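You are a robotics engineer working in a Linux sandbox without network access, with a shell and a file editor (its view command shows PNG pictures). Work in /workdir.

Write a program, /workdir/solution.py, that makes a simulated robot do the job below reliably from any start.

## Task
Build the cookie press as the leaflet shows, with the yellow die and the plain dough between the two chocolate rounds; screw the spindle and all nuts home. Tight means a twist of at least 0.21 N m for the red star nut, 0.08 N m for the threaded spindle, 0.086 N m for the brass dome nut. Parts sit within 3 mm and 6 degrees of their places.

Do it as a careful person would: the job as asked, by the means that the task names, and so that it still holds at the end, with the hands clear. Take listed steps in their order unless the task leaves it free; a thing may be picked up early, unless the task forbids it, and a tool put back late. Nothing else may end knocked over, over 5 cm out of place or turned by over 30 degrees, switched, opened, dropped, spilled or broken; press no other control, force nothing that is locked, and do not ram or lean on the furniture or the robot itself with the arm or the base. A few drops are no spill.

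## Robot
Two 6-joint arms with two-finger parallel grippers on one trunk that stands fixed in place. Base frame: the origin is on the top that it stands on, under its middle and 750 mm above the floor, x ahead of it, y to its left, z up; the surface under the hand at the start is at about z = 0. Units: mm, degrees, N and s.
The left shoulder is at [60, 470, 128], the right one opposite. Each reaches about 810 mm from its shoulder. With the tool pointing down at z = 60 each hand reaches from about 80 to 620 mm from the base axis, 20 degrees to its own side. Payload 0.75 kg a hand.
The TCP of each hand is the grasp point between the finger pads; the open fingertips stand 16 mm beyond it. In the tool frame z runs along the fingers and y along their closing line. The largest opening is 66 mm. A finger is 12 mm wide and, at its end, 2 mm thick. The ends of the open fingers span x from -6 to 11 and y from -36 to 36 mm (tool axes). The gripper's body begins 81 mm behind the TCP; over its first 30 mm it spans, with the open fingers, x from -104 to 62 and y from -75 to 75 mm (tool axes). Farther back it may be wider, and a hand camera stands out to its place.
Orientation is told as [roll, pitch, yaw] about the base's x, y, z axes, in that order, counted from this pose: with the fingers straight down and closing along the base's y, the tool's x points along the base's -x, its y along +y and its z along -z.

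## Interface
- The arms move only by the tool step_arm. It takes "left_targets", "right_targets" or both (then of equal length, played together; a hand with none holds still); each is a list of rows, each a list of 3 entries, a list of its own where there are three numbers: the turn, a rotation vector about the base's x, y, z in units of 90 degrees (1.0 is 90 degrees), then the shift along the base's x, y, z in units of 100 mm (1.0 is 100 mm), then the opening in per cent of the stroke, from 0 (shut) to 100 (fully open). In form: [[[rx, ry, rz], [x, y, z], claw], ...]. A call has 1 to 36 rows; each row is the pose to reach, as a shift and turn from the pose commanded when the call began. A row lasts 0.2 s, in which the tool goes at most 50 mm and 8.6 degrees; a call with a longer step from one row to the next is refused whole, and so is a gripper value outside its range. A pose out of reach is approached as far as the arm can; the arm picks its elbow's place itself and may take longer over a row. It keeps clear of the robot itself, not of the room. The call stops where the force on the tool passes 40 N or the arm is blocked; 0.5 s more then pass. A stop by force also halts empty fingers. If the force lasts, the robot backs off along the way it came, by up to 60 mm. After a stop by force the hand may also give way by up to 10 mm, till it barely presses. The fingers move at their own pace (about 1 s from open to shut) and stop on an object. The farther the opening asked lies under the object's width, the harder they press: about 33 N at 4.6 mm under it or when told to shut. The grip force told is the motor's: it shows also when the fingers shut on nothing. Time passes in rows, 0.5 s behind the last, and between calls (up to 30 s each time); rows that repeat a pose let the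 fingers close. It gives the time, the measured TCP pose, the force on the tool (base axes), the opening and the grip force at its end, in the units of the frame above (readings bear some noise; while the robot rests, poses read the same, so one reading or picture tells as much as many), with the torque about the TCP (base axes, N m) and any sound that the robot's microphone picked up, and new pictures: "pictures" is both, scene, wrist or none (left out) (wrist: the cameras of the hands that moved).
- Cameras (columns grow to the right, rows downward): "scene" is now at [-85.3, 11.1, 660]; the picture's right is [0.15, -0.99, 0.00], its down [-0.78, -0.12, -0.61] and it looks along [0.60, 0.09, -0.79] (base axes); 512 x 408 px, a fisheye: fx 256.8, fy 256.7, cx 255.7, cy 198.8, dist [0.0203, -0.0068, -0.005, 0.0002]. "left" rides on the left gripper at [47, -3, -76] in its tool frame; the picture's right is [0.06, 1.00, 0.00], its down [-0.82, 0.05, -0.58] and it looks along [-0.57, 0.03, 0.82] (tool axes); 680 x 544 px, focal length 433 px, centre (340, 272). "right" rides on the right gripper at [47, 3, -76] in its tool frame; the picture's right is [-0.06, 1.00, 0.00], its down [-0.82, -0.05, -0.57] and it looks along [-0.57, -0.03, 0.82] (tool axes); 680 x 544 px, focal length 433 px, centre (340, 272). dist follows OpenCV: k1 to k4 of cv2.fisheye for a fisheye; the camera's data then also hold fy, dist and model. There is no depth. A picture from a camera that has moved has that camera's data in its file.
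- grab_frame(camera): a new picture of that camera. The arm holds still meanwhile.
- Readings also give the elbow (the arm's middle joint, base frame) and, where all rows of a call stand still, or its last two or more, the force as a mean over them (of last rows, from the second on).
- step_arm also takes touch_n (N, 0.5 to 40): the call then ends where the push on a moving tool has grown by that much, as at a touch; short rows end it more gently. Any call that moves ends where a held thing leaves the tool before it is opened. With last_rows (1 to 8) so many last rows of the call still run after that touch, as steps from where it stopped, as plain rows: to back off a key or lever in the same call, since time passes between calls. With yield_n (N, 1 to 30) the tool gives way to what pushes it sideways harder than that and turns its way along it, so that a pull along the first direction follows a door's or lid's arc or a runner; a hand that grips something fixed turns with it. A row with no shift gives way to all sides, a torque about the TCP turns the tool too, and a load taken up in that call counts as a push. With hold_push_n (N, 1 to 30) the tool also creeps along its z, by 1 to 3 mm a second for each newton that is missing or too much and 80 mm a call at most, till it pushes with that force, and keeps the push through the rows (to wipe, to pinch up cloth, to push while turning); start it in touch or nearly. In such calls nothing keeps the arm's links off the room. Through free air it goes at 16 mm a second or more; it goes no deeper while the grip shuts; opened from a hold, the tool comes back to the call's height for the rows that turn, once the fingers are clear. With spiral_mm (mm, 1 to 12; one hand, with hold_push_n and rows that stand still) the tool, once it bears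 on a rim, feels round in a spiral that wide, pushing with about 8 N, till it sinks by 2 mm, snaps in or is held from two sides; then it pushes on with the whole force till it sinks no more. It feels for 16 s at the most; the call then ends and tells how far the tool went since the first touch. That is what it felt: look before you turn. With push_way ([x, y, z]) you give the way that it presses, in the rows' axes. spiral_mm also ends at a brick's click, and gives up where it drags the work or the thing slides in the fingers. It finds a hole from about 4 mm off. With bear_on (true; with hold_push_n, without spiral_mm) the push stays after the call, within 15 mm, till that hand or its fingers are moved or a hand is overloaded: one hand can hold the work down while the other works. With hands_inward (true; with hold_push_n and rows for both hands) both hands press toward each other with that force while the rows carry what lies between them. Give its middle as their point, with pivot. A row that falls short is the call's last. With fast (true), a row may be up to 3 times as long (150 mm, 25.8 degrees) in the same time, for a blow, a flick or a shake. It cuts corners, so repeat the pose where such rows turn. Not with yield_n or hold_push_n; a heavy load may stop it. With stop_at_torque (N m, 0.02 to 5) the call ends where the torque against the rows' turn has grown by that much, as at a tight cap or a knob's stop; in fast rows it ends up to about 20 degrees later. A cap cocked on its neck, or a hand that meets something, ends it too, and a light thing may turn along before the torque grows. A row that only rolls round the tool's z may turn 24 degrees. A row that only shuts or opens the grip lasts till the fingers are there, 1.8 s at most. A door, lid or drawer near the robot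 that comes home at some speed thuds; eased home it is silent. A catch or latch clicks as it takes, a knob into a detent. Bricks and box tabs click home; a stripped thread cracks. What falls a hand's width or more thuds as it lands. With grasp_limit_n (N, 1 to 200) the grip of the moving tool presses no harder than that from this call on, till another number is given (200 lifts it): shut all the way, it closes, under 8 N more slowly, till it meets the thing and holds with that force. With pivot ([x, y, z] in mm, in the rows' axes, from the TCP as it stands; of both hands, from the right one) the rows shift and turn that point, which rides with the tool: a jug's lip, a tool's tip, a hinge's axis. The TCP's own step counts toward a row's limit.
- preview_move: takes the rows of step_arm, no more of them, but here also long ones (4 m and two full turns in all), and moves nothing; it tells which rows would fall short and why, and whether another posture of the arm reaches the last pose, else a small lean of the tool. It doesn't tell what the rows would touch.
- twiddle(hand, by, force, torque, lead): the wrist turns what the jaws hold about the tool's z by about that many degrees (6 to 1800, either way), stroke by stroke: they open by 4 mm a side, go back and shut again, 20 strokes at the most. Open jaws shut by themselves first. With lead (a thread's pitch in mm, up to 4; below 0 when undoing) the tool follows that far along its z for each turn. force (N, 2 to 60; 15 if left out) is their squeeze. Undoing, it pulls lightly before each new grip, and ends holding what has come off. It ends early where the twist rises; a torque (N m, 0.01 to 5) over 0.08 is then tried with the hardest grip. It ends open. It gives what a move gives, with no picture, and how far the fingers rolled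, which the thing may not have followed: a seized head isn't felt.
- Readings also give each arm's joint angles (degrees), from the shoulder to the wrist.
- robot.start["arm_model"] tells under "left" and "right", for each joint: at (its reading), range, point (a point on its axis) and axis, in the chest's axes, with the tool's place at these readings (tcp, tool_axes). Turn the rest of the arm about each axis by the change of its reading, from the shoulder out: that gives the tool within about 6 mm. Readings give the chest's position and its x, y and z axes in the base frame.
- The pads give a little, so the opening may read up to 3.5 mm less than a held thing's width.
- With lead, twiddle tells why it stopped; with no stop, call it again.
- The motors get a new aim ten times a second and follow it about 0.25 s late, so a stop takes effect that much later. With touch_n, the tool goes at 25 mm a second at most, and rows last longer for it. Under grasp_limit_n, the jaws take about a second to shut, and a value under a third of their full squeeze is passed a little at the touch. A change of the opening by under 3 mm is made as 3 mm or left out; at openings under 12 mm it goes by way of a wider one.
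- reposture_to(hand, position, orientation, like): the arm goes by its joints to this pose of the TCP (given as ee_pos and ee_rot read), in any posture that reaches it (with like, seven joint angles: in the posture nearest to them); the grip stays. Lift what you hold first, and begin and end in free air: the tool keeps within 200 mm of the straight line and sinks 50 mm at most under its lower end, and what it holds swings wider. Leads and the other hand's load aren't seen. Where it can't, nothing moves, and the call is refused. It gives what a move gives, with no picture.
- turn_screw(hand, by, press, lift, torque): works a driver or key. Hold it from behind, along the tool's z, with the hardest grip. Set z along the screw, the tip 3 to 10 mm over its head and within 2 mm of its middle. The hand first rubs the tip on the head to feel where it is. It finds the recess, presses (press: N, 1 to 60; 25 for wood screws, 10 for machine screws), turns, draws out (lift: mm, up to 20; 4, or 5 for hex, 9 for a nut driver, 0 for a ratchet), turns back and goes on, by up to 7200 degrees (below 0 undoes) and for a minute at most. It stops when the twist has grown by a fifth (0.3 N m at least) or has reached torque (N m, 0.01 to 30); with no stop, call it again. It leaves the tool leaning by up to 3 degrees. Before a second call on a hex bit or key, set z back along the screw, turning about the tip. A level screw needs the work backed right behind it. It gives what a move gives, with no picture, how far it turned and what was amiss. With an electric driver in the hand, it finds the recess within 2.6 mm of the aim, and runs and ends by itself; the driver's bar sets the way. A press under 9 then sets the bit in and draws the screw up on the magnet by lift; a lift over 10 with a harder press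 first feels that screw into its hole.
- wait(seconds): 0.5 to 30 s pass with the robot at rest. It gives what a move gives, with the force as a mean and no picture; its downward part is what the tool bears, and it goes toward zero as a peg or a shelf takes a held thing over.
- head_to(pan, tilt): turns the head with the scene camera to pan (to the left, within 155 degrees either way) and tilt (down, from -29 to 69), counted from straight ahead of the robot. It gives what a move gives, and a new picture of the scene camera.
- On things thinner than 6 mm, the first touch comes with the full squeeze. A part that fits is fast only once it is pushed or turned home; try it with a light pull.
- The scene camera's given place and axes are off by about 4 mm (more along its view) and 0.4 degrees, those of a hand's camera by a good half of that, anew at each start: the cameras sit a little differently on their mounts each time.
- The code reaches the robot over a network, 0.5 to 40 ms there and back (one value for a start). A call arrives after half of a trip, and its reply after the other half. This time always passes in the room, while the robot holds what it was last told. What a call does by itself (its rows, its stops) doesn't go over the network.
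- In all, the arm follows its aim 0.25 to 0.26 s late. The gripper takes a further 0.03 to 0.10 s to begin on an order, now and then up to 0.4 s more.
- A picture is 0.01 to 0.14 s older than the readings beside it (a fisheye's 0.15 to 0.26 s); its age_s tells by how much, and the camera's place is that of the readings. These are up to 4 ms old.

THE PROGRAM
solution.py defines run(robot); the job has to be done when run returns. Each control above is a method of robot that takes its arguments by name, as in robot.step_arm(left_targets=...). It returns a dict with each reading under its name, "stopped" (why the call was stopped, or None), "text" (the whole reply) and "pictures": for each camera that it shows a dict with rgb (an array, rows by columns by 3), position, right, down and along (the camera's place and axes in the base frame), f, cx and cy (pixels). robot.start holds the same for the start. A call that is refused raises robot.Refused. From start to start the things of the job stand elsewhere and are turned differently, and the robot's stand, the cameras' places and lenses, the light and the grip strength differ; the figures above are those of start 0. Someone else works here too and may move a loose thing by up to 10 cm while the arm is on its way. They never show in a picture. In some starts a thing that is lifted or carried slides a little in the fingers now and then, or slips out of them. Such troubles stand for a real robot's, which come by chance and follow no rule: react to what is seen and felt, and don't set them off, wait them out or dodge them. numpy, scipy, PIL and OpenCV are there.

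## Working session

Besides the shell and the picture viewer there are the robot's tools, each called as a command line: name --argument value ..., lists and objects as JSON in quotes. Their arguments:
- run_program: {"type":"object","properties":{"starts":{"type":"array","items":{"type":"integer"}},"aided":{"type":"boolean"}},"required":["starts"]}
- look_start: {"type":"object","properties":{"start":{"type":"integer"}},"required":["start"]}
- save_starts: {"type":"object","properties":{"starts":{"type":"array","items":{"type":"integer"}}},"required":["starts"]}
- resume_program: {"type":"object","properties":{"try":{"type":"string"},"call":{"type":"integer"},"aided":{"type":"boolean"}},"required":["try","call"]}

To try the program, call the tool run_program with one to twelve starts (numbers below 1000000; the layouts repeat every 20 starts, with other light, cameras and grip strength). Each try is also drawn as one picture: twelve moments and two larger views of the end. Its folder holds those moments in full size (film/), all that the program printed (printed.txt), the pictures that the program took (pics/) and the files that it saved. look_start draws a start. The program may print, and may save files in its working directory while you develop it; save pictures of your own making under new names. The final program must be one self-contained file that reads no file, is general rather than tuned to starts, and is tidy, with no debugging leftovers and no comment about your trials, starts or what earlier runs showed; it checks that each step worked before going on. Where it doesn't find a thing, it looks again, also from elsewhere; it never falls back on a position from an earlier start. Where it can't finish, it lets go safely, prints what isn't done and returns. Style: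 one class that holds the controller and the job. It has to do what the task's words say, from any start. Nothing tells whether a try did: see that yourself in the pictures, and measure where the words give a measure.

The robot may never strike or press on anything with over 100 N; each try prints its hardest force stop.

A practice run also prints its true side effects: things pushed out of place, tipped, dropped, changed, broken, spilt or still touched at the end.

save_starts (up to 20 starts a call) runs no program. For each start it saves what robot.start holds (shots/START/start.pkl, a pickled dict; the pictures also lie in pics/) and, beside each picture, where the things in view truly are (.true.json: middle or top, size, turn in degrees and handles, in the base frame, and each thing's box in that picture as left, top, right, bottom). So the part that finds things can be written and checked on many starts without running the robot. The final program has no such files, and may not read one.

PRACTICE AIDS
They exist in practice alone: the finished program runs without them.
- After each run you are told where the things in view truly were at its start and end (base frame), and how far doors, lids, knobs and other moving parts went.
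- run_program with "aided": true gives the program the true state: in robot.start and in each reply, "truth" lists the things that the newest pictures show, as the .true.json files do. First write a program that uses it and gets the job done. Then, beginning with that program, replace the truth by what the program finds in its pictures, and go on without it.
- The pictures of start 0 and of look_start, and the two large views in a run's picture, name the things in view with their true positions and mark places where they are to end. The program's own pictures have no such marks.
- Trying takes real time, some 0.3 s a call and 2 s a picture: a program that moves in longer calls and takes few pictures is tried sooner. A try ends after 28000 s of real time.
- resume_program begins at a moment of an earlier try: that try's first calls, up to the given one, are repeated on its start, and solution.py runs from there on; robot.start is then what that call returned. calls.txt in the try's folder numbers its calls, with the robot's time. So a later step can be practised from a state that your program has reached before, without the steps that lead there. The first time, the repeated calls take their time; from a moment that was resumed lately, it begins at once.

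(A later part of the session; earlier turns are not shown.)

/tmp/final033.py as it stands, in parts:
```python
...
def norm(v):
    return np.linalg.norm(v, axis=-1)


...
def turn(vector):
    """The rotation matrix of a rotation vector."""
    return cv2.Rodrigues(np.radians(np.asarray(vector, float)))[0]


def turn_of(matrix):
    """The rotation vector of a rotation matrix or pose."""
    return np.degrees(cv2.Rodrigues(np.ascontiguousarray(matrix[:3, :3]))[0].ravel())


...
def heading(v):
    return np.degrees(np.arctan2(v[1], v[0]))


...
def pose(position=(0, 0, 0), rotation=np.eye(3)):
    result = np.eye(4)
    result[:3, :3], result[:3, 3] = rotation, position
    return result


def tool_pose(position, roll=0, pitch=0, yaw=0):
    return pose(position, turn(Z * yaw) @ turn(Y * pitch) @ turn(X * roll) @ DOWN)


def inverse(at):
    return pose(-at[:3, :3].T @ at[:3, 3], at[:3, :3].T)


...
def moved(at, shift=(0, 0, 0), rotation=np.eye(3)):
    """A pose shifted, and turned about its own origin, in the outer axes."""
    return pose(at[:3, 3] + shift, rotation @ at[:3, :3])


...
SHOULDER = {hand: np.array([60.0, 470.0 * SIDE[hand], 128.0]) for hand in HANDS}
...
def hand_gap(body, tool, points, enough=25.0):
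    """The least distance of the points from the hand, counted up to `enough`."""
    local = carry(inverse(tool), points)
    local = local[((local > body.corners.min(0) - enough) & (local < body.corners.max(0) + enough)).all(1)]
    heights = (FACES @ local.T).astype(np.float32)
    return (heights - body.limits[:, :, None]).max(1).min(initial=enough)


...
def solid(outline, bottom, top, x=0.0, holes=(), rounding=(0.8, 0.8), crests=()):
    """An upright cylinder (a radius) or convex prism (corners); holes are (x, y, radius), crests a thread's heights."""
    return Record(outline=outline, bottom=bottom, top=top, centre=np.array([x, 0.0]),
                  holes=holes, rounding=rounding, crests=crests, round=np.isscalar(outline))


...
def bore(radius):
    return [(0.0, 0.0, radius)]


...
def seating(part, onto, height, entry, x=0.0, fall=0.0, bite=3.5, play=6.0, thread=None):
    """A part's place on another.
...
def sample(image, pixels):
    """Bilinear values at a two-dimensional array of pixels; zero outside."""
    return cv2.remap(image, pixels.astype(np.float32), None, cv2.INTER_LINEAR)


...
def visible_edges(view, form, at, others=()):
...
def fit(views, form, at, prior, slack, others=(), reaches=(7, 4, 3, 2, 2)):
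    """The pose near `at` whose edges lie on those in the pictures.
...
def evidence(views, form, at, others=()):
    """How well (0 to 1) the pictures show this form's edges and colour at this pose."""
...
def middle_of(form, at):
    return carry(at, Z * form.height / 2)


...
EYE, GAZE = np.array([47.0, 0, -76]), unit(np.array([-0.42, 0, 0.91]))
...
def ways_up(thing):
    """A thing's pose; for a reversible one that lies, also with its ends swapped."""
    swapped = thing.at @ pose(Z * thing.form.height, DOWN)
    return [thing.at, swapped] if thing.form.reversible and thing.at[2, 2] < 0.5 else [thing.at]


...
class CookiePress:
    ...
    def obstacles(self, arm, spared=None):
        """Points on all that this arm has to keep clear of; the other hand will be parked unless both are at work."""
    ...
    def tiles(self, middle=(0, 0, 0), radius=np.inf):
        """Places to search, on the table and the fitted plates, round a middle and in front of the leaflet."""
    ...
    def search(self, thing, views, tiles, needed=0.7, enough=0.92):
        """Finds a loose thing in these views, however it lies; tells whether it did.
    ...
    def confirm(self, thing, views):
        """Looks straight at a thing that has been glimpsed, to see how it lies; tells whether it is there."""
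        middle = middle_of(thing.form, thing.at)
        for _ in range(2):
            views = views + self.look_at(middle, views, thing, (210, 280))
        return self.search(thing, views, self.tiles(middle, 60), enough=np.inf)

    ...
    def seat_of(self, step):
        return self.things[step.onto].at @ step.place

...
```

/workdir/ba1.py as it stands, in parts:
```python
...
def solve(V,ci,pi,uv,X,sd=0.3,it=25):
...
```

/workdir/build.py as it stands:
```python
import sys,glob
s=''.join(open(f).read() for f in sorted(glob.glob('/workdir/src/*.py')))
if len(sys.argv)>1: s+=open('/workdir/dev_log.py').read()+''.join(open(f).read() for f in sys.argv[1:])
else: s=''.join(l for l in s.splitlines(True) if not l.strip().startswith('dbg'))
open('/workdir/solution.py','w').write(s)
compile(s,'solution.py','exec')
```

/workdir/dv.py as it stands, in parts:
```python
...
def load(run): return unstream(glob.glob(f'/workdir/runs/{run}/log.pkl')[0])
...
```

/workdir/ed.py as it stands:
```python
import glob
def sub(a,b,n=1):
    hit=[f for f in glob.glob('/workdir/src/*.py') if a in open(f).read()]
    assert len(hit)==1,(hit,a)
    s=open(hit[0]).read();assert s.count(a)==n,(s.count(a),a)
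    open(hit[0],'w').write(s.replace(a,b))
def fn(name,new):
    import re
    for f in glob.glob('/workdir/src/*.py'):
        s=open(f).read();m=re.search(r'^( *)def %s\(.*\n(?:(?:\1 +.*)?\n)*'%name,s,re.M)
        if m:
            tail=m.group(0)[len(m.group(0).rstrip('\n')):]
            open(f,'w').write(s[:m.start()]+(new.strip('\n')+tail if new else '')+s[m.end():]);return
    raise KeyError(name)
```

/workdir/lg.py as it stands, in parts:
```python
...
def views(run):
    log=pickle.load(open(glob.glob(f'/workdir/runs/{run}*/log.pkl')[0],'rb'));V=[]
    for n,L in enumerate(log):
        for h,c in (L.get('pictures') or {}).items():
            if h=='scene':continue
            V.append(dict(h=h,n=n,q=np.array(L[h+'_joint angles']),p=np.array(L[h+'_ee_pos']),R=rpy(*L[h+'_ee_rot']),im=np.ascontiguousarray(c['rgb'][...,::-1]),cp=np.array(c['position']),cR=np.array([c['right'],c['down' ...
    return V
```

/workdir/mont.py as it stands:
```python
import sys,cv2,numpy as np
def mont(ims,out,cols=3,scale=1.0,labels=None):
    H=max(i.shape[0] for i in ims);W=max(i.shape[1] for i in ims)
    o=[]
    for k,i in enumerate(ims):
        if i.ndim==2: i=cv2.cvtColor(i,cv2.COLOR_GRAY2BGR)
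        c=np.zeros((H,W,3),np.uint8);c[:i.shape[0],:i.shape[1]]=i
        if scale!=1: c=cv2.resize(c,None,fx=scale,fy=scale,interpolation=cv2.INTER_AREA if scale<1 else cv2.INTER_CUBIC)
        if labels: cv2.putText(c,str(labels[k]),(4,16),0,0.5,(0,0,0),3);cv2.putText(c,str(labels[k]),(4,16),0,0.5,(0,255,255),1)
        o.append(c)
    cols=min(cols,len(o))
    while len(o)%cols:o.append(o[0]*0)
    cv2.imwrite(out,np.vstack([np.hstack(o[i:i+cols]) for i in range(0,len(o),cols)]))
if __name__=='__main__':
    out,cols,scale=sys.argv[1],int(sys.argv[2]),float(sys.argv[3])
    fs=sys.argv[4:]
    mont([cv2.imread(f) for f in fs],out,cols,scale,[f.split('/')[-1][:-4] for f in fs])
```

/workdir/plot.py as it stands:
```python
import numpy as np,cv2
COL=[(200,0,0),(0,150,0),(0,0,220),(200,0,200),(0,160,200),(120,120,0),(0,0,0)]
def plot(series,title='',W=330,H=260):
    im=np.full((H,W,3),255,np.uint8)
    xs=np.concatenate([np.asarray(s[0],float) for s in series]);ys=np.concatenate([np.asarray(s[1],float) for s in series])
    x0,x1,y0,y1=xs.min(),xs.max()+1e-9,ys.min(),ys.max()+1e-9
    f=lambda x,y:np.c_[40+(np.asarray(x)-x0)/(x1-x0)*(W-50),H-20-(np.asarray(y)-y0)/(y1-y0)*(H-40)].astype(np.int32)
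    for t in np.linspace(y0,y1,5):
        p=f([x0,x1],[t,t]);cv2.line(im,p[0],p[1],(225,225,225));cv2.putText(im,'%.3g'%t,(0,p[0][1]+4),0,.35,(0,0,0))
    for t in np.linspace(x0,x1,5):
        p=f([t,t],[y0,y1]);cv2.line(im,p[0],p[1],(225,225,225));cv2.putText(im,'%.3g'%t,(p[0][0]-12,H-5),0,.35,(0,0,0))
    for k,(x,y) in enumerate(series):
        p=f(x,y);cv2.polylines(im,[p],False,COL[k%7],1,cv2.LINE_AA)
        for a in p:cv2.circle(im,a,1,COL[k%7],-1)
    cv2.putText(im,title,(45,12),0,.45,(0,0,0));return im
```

View /workdir/runs/033_start48/film.png

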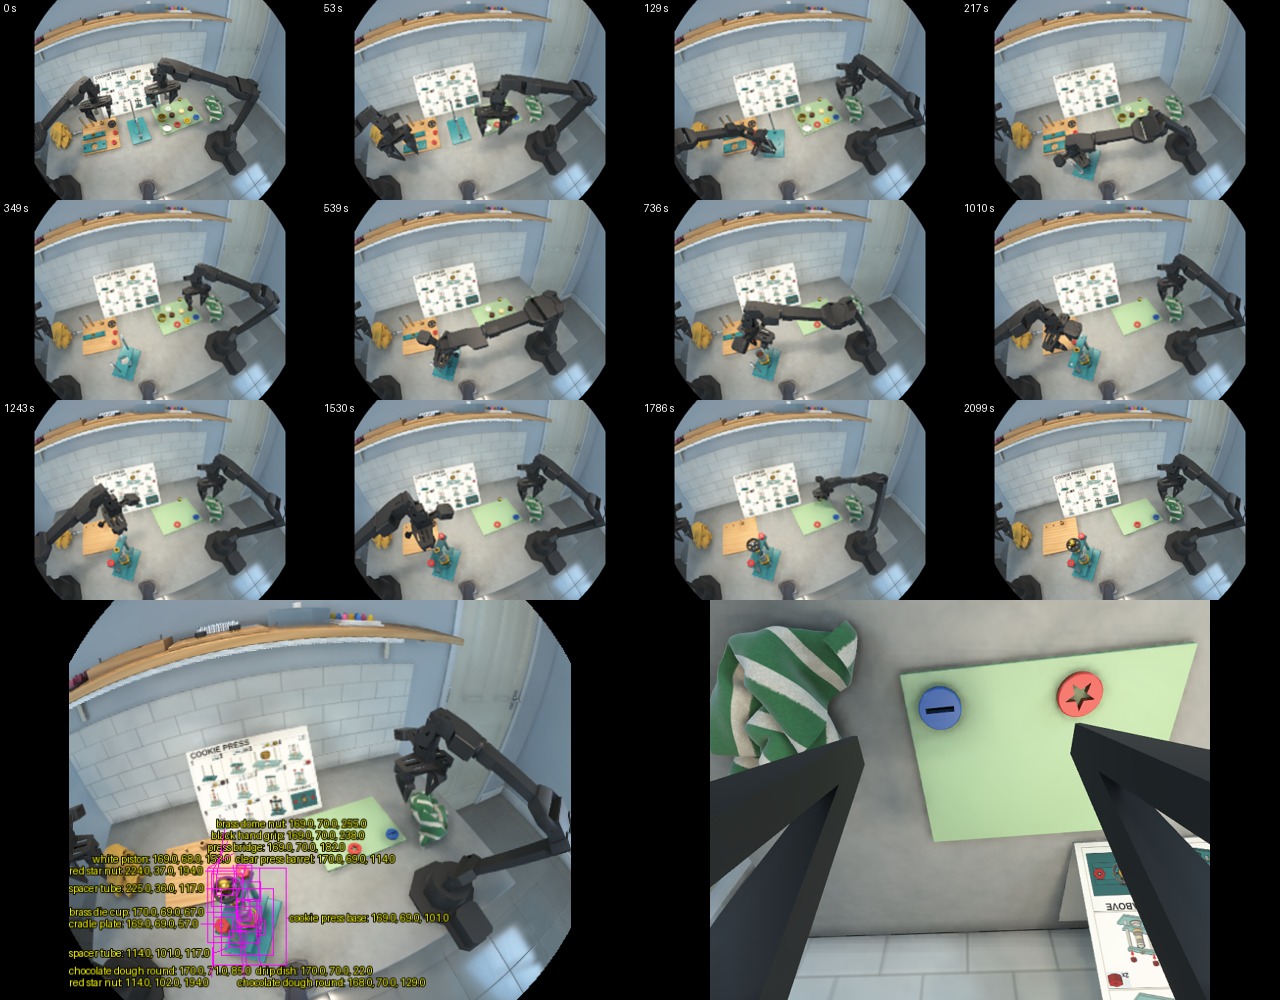

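```bash
cd /workdir && f(){ ./lv 033_start$1 | awk -F'[][ ]' -v a=$2 -v b=$3 '$2>a && $2<b' | grep -Ev "feel|settle|trim|option|review|stir" | cut -c1-130; echo; }; f 48 100 150; f 47 832 856; f 55 664 690; f 62 252 290
cat > /tmp/q.py <<'E'
from dv import *
import re
for run in sorted(glob.glob('runs/033_*')):
    log=load(run[5:]);last={};base=None
    for n,k,r in log:
        if not isinstance(r,dict): continue
        T=r.get('truth') or []
        b=[t for t in T if 'press base' in t['name']]
        if b: base=np.array(b[0]['centre'])
        for t in T:
            c=np.array(t.get('centre',[0,0,0]))
            if base is not None and norm(c[:2]-base[:2])<8 and c[2] in (22,57,69,67,114,85,107,129,153,182,211,238,255): last[c[2]]=(round(float(norm(c[:2]-base[:2])),1),t.get('tilt',0))
    print(run[5:],' '.join('%d:%s/%s'%(k,*v) for k,v in sorted(last.items())),flush=True)
E
timeout 500 ./py /tmp/q.py
```

```text
[111 233s] entered dish 1.6 [-0.58 -0.97 0.89 -0.61 0.31 -0.35]
[115 236s] lowered dish [0.09 0.17 0.92 -0.32 0.1 0.24]
[118 240s] SETBACK dish no free way for the arm
[118 240s] travel right 10 3 [68. 35. -48. 12. 101. -73.]
[120 247s] travel right 18 3 [85. 15. 2. -18. 51. 41.]
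[122 254s] fit base 0.86 [-0.65 -0.19 0.8 0.15 0.09 -0.4] [167.43 68.48 0.32]
[122 254s] locate base 0.87
[122 254s] travel right 18 1 [82. 23. -11. -3. 72. 29.]
[124 259s] travel right 18 2 [79. 45. -52. -8. 100. -88.]
[126 265s] fit dish 0.88 [-0.16 0.46 1.21 0.99 -0.73 0.04] [167.89 69.17 14.72]
[126 265s] within dish [-0.06 -0.88 0.32] 1.2
[126 265s] STATE -1 call 126
[126 265s] base [167.4 68.43 0.4] 149.96823876039937 12.491588050771774
[126 265s] STATE 1 call 126
[126 265s] within cradle [-37.81 -223.99 -42.11] 0.0
[126 265s] travel right 18 3 [57. 27. -21. 20. 62. -39.]
[128 273s] within cradle [-37.81 -223.99 -42.11] 0.0
[128 273s] travel right 18 1 [19. -29. 19. 3. 101. 18.]
[129 277s] travel left 18 1 [-45. 5. 24. 3. 59. 45.]
[131 282s] fit cradle 0.9 [-0.72 -0.47 -0.25 0.02 -0. 0.12] [311.51 242.96 10.1]
[133 284s] fit cradle 0.89 [0.13 -0.2 -0.11 0.01 -0.01 -0.01] [311.64 242.76 9.99]
[140 291s] gripped cradle 57.4 32.8
[141 293s] travel left 18 2 [-75. 13. -20. 2. 95. -45.]
[143 298s] fit cradle 0.87 [-0.29 -0.06 -0.34 -0.07 -0.17 0.01] [168.37 68.94 221.33]
[143 298s] travel left 18 2 [-81. 3. -5. 2. 91. -50.]
[145 301s] fit cradle 0.86 [0.08 -0.07 0. -0.04 -0.11 -0.07] [120.71 106.31 213.84]
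[145 301s] travel left 18 1 [-83. 7. -10. 2. 92. -52.]
[147 304s] fit cradle 0.85 [-0.04 -0.02 0.49 0.1 -0.09 0.09] [108.4 88.74 216.]
[147 304s] fit base 0.81 [0.49 0.19 -0.05 -0.09 -0.02 0.04] [167.89 68.62 0.35]
[147 304s] travel left 18 2 [-75. 13. -19. 2. 94. -45.]

[833 1181s] travel left 18 1 [-84. -2. -1. -2. 82. 3.]
[835 1186s] fit star nut 1 0.86 [0.15 -0.59 -0.4 -0.48 0.2 -0.17] [100.52 61.97 184.39]
[835 1186s] within star nut 1 [-0.24 0.56 -0.4] 0.5
[835 1186s] STATE 13 call 835
[835 1186s] travel left 18 2 [-98. -10. 34. 26. 80. -123.]
[837 1192s] within star nut 2 [2.29 -224.07 -174.47] 0.1
[837 1192s] travel left 18 1 [-46. -6. 38. -1. 57. -16.]
[839 1196s] fit star nut 2 0.0 [-0.04 0.02 0. 0. -0. -0.04] [257.81 265.67 10.42]
[839 1196s] SETBACK star nut 2 the star nut 2 is no longer there
[840 1198s] travel left 18 1 [-65. -6. 29. -25. 43. 49.]
[842 1202s] travel left 18 1 [-20. -29. 19. -2. 98. -20.]
[843 1207s] travel right 18 1 [68. 1. 13. 20. 51. -40.]
[845 1212s] fit base 0.71 [0.2 0.33 0.11 0.4 0.17 0.04] [164.03 53.43 -1.04]
[845 1212s] locate base 0.69
[845 1212s] travel right 18 1 [19. -29. 20. 0. 100. 20.]
[846 1218s] travel left 18 1 [-48. -10. 29. 8. 74. 63.]
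[848 1223s] travel left 18 1 [-72. -29. 37. 8. 77. -69.]
[850 1229s] fit star nut 2 0.0 [0.1 0.07 0.02 -0.02 0.02 0.54] [257.95 265.72 10.44]
[850 1229s] travel left 18 1 [-43. -11. 30. -12. 71. -79.]
[852 1233s] fit star nut 2 0.0 [-0.01 -0.02 -0. 0. 0.01 0.34] [257.85 265.63 10.42]
[852 1233s] travel left 18 1 [-4. 7. 14. -24. 89. 136.]
[854 1240s] fit star nut 2 0.0 [0.44 0. -0.69 -0.04 0.08 0.94] [258.29 265.65 9.74]
[854 1240s] locate star nut 2 0
[854 1240s] travel left 18 1 [-6. 6. 17. -24. 86. 135.]

[665 1049s] travel left 18 2 [-59. 19. -19. -25. 98. 106.]
[667 1053s] fit bridge 0.88 [0.17 -0.05 1.35 0.62 0.06 0.07] [165.57 57.23 172.8]
[667 1053s] within bridge [0.12 -0.12 1.35] 0.6
[667 1053s] STATE 12 call 667
[667 1053s] travel left 18 2 [-42. -4. 10. 5. 93. 2.]
[669 1061s] within star nut 1 [164.03 106.44 -173.54] 0.3
[669 1061s] travel left 18 1 [-42. 4. 26. 4. 59. 19.]
[671 1064s] fit star nut 1 0.01 [-0.02 -0.26 0.02 0. -0. -0.12] [321.13 254.04 11.15]
[671 1064s] SETBACK star nut 1 the star nut 1 is no longer there
[672 1066s] travel left 18 1 [-61. -16. 32. -20. 52. 52.]
[674 1070s] travel left 18 1 [-92. -17. 33. 26. 50. -45.]
[676 1074s] fit base 0.72 [0.43 -0.98 -0.72 0. -0.06 -0.32] [164.96 56.3 -1.27]
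[676 1074s] locate base 0.73
[676 1074s] travel left 18 1 [-55. -11. 34. 14. 61. -60.]
[678 1079s] travel left 18 1 [-43. 1. 17. 11. 78. 42.]
[680 1084s] fit star nut 1 0.0 [0.17 -1.1 0.6 0.21 0.02 -0.42] [321.33 253.2 11.73]
[680 1084s] travel left 18 1 [-26. 2. 19. -6. 71. 108.]
[682 1088s] fit star nut 1 0.0 [0.03 -1.13 0.36 0.29 -0. 0.13] [321.19 253.17 11.49]
[682 1088s] travel left 18 1 [5. -18. 41. -28. 69. 105.]
[684 1092s] fit star nut 1 0.0 [-0.39 0.6 -0.24 -0.06 -0.01 2.13] [320.77 254.9 10.89]
[684 1092s] locate star nut 1 0
[684 1092s] travel left 18 1 [1. -17. 43. -29. 65. 103.]
[686 1095s] travel left 18 1 [-22. 1. 11. -5. 80. 111.]
[688 1098s] search star nut 1 0.85 [349.17 337.12 19.06] 0.0 {0: 0.85}
[688 1098s] travel left 18 1 [-25. -3. 22. -2. 77. -39.]

[258 454s] gripped cup 55.5 32.5
[259 456s] travel right 10 2 [76. 36. -30. 7. 82. -60.]
[260 459s] ODD ['stopped in row 1 (right hand): the held thing left the tool; the commanded pose is now the measured one']
[260 459s] SETBACK cup stopped in row 1 (right hand): the held thing left the tool; the commanded pose is now the measured one
[262 462s] travel right 18 2 [79. 10. 8. -4. 44. 6.]
[264 468s] travel right 18 1 [61. 12. -1. 26. 68. -67.]
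[266 472s] fit base 0.77 [-0.11 0.61 0.36 0.14 0.16 0.08] [165. 60.94 -1.02]
[266 472s] locate base 0.77
[266 472s] locate cup 0
[266 472s] travel right 18 1 [37. 14. -6. 6. 79. -53.]
[268 476s] travel right 18 1 [55. 9. 1. -7. 74. 34.]
[270 480s] search cup 0.73 [399.92 -89.11 32.39] 157.0 {160: 0.73,180: 0.64,20: 0.67,0: 0.68}
[270 480s] travel right 18 1 [47. 32. -32. 8. 92. 90.]
[272 487s] travel right 18 1 [50. 32. -32. -12. 93. -82.]
[274 494s] search cup 0.91 [400.27 -88.8 24.85] 0.0 {0: 0.91,180: 0.79}
[274 494s] travel right 18 1 [53. 15. -0. -7. 69. 33.]
[276 502s] travel right 18 1 [40. 19. -6. 6. 73. -51.]
[278 506s] fit cup 0.89 [0.31 -0.42 -0.13 -0.42 0.02 -0.02] [400.58 -89.22 9.72]
[278 506s] locate cup 0.89
[278 506s] travel right 18 1 [43. 14. 1. 3. 69. -24.]
[280 509s] travel right 18 1 [46. 33. -33. 7. 96. 69.]
[282 514s] fit yellow die 0.89 [-2.57 2.73 0.98 -0.83 0.27 1.31] [399.57 -89.99 24.55]
[282 514s] within yellow die [-1.01 -0.92 1.79] 4.1
[282 514s] within cup [-264.69 89.92 -43.33] 0.3
[282 514s] travel right 18 1 [48. 33. -45. -9. 112. -42.]
[284 520s] within cup [-264.69 89.92 -43.33] 0.3
[284 520s] travel right 18 1 [50. 26. -9. -6. 66. 23.]
[286 526s] fit cup 0.8 [-0.06 -0.46 -0.26 -0. 0.01 -0.] [400.52 -89.53 9.49]
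[288 528s] fit cup 0.76 [0.09 0.04 0.18 -0. 0.01 -0.] [400.61 -89.49 9.67]

033_start47 22:1.4/0 57:0.0/0 67:1.0/0 69:1.0/0 85:1.0/0 107:1.4/0 114:0.0/0 129:1.0/0 153:1.4/0 182:0.0/0 211:0.0/0 238:1.4/0
033_start48 22:1.4/0 57:0.0/0 67:1.0/0 69:1.0/0 85:2.2/0 107:2.2/0 114:1.0/0 129:1.4/0 153:1.0/0 182:1.0/0 211:1.4/1 238:1.0/0
033_start49 22:0.0/0 57:1.0/0 67:1.4/0 69:1.0/0 85:1.4/0 107:2.0/0 114:0.0/0 129:2.2/0 153:0.0/0 182:1.4/0 238:0.0/0
033_start55 22:0.0/0 57:1.0/0 67:1.4/0 69:1.4/0 85:2.0/0 107:2.2/0 114:1.0/0 129:1.0/0 153:1.0/0 182:1.0/0 238:1.0/0 255:2.2/1
033_start62 22:0.0/0 57:1.0/0 67:1.0/0 69:1.0/0 85:1.0/0 107:0.0/0 114:1.0/0 129:2.2/0 153:1.0/0 182:1.0/0 211:1.0/0 238:1.4/0
033_start64 22:1.4/0 57:1.0/0 67:1.0/0 69:2.0/0 85:1.0/0 107:2.0/0 114:0.0/0 129:2.2/0 153:1.0/0 182:1.0/0 211:1.0/0 238:1.0/0 255:0.0/1
033_start66 22:0.0/0 57:1.4/0 67:1.4/0 69:1.4/0 85:1.0/0 107:3.0/0 114:1.0/0 129:1.0/0 153:0.0/0 182:1.0/0 238:1.0/0
033_start83 22:0.0/0 57:0.0/0 67:1.0/0 69:1.0/0 85:1.4/0 107:2.2/0 114:1.4/0 129:0.0/0 153:1.0/0 182:0.0/0 211:1.4/0 238:0.0/0
```

```bash
cd /workdir && python build.py && cmp solution.py /tmp/final033.py && python lint.py; sed -n 1,32p solution.py; echo ...; grep -nE "dbg|truth|open\(|pickle|print\(|import |sleep|trial|\brun [0-9]|start [0-9]|TODO" solution.py; echo; grep -nE "#" solution.py | cut -c1-170; awk '{ if (length($0)>m) m=length($0); if (length($0)>120) n++ } END {print "max",m,"over120",n}' solution.py; cat lint.py
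```

```text
never used __init__
"""Builds the cookie press.

The arms are first calibrated on the leaflet with their hand cameras.  The base
is slid to where both arms reach it.  Then each part is found by its outline,
gripped, measured in the fingers, lined up with its seat by sight, set in by
feel, and looked at again.  Lengths are in mm and angles in degrees; a pose is
a 4 x 4 matrix in the base frame unless its name says otherwise.
"""
from contextlib import suppress
from itertools import combinations, product, takewhile
from types import SimpleNamespace as Record

import cv2
import numpy as np
from scipy import sparse
from scipy.sparse.csgraph import connected_components, dijkstra

# ---------------------------------------------------------------- geometry

X, Y, Z = np.eye(3)
DOWN = np.diag([-1.0, 1.0, -1.0])


def norm(v):
    return np.linalg.norm(v, axis=-1)


def unit(v):
    return v / np.maximum(norm(v), 1e-9)[..., None]


def turn(vector):
...
9:from contextlib import suppress
10:from itertools import combinations, product, takewhile
11:from types import SimpleNamespace as Record
13:import cv2
14:import numpy as np
15:from scipy import sparse
16:from scipy.sparse.csgraph import connected_components, dijkstra
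1905:            print("The cookie press is built.")
1907:            print(f"Gave up: {trouble}. Not in place: {', '.join(step.part for _, step in jobs if step.onto)}.")
1924:                print(f"The hands are not yet clear: {trouble}.")

18:# ---------------------------------------------------------------- geometry
105:# -------------------------------------------------------------- kinematics
211:# --------------------------------------------------------------- clearance
212:# The hand and its load are convex bodies in the tool frame; all else is points.
311:# ------------------------------------------------------------------- parts
312:# A part's origin is the middle of its underside, and its z is up as fitted.
314:PROPPED = 25  # about the tilt of a part that lies on the edge of the board or the mat
400:PEG = grid((-4, 4), (-4, 4), range(0, 25, 6))  # what a spacer is kept on
458:# A part is fitted with its first kind of grasp; the others serve to set it aside or to turn it over.
506:# ------------------------------------------------------------------ vision
508:# Ranges of hue (degrees), saturation and value (per cent).
767:# ------------------------------------------------------------------ search
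936:# ------------------------------------------------------------- calibration
938:# An arm's errors: joint offsets, joint sag per N m, the offsets of its camera and of its shoulder.
1053:# -------------------------------------------------------------- controller
1055:# Tool poses of the left arm (place; roll, pitch, yaw), mirrored for the right one.
1181:    # ---- moving
1354:    # ---- looking
1388:    # ---- knowing where things are
1522:        if arm.load.grasp.soft:  # a squashed outline tells only the place across the fingers
1531:    # ---- planning
1620:    # ---- handling
1652:        if arm.width < arm.opening - 3:  # the fingertips are wedged in a bore
1693:        nod = hover @ pose(rotation=turn(Y * max(angle(hover[:3, 0], Z) - 130, 0)))  # a low camera has to look down
1830:        for rise, (seats, step) in product((0, 6), stands):  # the fingertips may reach below the load
1853:        for arm, pitch in zip(self.arms, (0, -25)):  # the left hand does the screwing
1893:    # ---- the job
1898:        for index in (1, 0):  # the dish may lie in the base's way until it is fitted
1991:            with suppress(Failure):  # the part may be hidden under it
max 129 over120 21
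import ast,builtins,symtable,re
src=open('/workdir/solution.py').read();T=ast.parse(src)
top=symtable.symtable(src,'s','exec');G={s.get_name() for s in top.get_symbols() if s.is_assigned() or s.is_imported() or s.is_namespace()}|set(dir(builtins))|{'ROBOT'}
def walk(t):
    for s in t.get_symbols():
        if s.is_global() and s.get_name() not in G: print('undefined',t.get_name(),s.get_name())
    for c in t.get_children(): walk(c)
walk(top)
C=[n for n in T.body if isinstance(n,ast.ClassDef) and n.name=='CookiePress'][0]
M={f.name:f for f in C.body if isinstance(f,ast.FunctionDef)};F={f.name:f for f in T.body if isinstance(f,ast.FunctionDef)}
A={n.attr for n in ast.walk(C) if isinstance(n,ast.Attribute) and isinstance(n.ctx,ast.Store)}
for n in ast.walk(T):
    if isinstance(n,ast.Attribute) and isinstance(n.value,ast.Name) and n.value.id=='self' and n.attr not in M and n.attr not in A: print('no attr',n.attr,n.lineno)
    if isinstance(n,ast.Call) and not any(isinstance(a,ast.Starred) for a in n.args):
        f,k=None,0
        if isinstance(n.func,ast.Attribute) and isinstance(n.func.value,ast.Name) and n.func.value.id=='self': f,k=M.get(n.func.attr),1
        elif isinstance(n.func,ast.Name): f=F.get(n.func.id)
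        if f and not f.args.vararg:
            m=len(f.args.args)-k
            if len(n.args)>m or len(n.args)+len(n.keywords)<m-len(f.args.defaults): print('args',f.name,n.lineno)
for name in list(M)+list(G-set(dir(builtins))):
    if len(re.findall(r'\b%s\b'%name,src))==1: print('never used',name)
```

```bash
cd /workdir; awk 'length($0)>120 {print NR": "$0}' solution.py
```

```text
422:     "hand grip": shape("black", [solid(29, 0, 12, holes=bore(23.5), rounding=(2, 2)), solid(11, 0, 12, holes=bore(4.8))],
428:     "dish": shape("steel", [solid(29, 0, 16, holes=bore(26.7), rounding=(3, 0.8)), solid(26.7, 0, 2.5, rounding=(0, 0))],
440:     "barrel": shape("clear", [solid(22.5, 0, 80, holes=bore(19.8), rounding=(0.3, 0.3))], clarity=0.72, reversible=True),
484:     seating("yellow die", "cup", 13, 17, fall=13, bite=1.9), seating("cup", "cradle", 0, 10), seating("barrel", "cup", 22, 8),
632:     values = np.mean([sample(view.lab, across + along * k) for k in ((-4, -2, 0, 2, 4) if clear else (-1.5, 0, 1.5))], 0)
1045:         step = np.linalg.solve(matrix, outer.T @ pull - link @ (give @ (inner.T @ pull)) - (unknown - expected) / spread ** 2)
1131:     return max(norm((base[:3, 3] - WORK_SPOT) * [0.5, 1, 0]), norm((posts - SHOULDER["left"])[:, :2]).max() - POST_REACH)
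1139:         collar = moved(collar, 10 * way, turn(np.degrees(10 / TRAIL_LENGTH) * np.sign(x) * np.cross(collar[:3, 0], way)))
1366:         camera = pose(picture["position"], turn(turn_of(np.transpose([picture[k] for k in ("right", "down", "along")]))))
1368:                              focal=picture["f"], centre=np.array([picture["cx"], picture["cy"]]) - 0.5, width=arm.width))
1376:                 tool = tool_pose(point, 0, pitch, heading(point - SHOULDER[arm.hand]) + yaw) @ pose(-EYE - distance * GAZE)
1429:                     points = points[norm((points - middle_of(thing.form, thing.at))[:, :2]) > thing.form.radius + height / 4]
1495:                 if len(views) > 1 and self.search(thing, views, self.tiles(place, 170), 0.55) and self.confirm(thing, views):
1573:             for (arm, points), pitch, at in product(reaches, sorted(range(-limit, limit + 1, 10), key=abs), ways_up(thing)):
1720:                 tool = self.placing(arm, arm.load, inverse(arm.hold), [self.seat_of(step)], step, self.obstacles(arm))[1]
1831:             place = self.placing(arm, thing, grip, [moved(seat, Z * rise) for seat in seats], step, self.obstacles(arm))[1]
1888:             if other.parent or norm(middle_of(form, at) - middle) > 160 or visible_edges(views[0], form, at, others).share < 0.6:
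1890:             if evidence(views, form, fit(views, form, at, at, [2, 2, 0.3, 0.1, 0.1, 2], others), others) < 0.55 * form.clarity:
1959:             for (arm, points), pitch, skew in product(zip(self.arms, around), (-54, -62, -70), (-102, -90, -78, 78, 90, 102)):
1966:                     gap = room > 0 and min(*(3 * hand_gap(hand, inverse(poses[index]) @ at, base.form.skin) for at in tools),
2048:         _, tool, arm = cheapest((*self.stance(arm, tools, checks, self.obstacles(arm, thing)), arm) for arm in self.arms)
```

```bash
cd /workdir && cat > /tmp/e2.py <<'E'
from ed import *
def brk(a,b,n): sub(a+' '+b,a+'\n'+' '*n+b)
brk('holes=bore(23.5), rounding=(2, 2)),','solid(11, 0, 12',33)
brk('holes=bore(26.7), rounding=(3, 0.8)),','solid(26.7',28)
brk('rounding=(0.3, 0.3))],','clarity=0.72, reversible',20)
brk('seating("cup", "cradle", 0, 10),','seating("barrel"',4)
brk('sample(view.lab, across + along * k)','for k in ((-4',22)
brk('step = np.linalg.solve(matrix,','outer.T @ pull - link',31)
brk('* [0.5, 1, 0]),','norm((posts',15)
brk('collar = moved(collar, 10 * way,','turn(np.degrees(10',23)
brk('camera = pose(picture["position"],','turn(turn_of(',22)
brk('picture["cy"]]) - 0.5,','width=arm.width))',29)
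sub('tool = tool_pose(point, 0, pitch, heading(point - SHOULDER[arm.hand]) + yaw) @ pose(-EYE - distance * GAZE)','tool = (tool_pose(point, 0, pitch, heading(point - SHOULDER[arm.hand]) + yaw)\n                        @ pose(-EYE - distance * GAZE))')
brk('thing.at))[:, :2])','> thing.form.radius + height / 4]',36)
sub('if len(views) > 1 and self.search(thing, views, self.tiles(place, 170), 0.55) and self.confirm(thing, views):','if (len(views) > 1 and self.search(thing, views, self.tiles(place, 170), 0.55)\n                        and self.confirm(thing, views)):')
brk('limit + 1, 10), key=abs),','ways_up(thing)):',52)
brk('[self.seat_of(step)], step,','self.obstacles(arm))[1]',36)
brk('for seat in seats], step,','self.obstacles(arm))[1]',33)
sub('if other.parent or norm(middle_of(form, at) - middle) > 160 or visible_edges(views[0], form, at, others).share < 0.6:','if (other.parent or norm(middle_of(form, at) - middle) > 160\n                    or visible_edges(views[0], form, at, others).share < 0.6):')
sub('            if evidence(views, form, fit(views, form, at, at, [2, 2, 0.3, 0.1, 0.1, 2], others), others) < 0.55','            at = fit(views, form, at, at, [2, 2, 0.3, 0.1, 0.1, 2], others)\n            if evidence(views, form, at, others) < 0.55')
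brk('(-54, -62, -70),','(-102, -90',54)
sub('gap = room > 0 and min(*(3 * hand_gap(hand, inverse(poses[index]) @ at, base.form.skin) for at in tools),\n                                           *(arm_gap','gap = room > 0 and min(\n                        *(3 * hand_gap(hand, inverse(poses[index]) @ at, base.form.skin) for at in tools),\n                        *(arm_gap')
brk('self.obstacles(arm, thing)), arm)','for arm in self.arms)',32)
E
./py /tmp/e2.py && python build.py && python lint.py; awk 'length($0)>120' solution.py | wc -l; python - <<'E'
import ast,difflib
a,b=(ast.unparse(ast.parse(open(f).read())).splitlines() for f in('/tmp/final033.py','/workdir/solution.py'))
print('\n'.join(difflib.unified_diff(a,b,n=0,lineterm='')))
E
python -c "import solution; print('imports')"; rm -rf __pycache__; cp solution.py /tmp/final034.py; cp -r src /tmp/src034
```

```text
never used __init__
0
--- 
+++ 
@@ -1617 +1617,2 @@
-            if evidence(views, form, fit(views, form, at, at, [2, 2, 0.3, 0.1, 0.1, 2], others), others) < 0.55 * form.clarity:
+            at = fit(views, form, at, at, [2, 2, 0.3, 0.1, 0.1, 2], others)
+            if evidence(views, form, at, others) < 0.55 * form.clarity:
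imports
```

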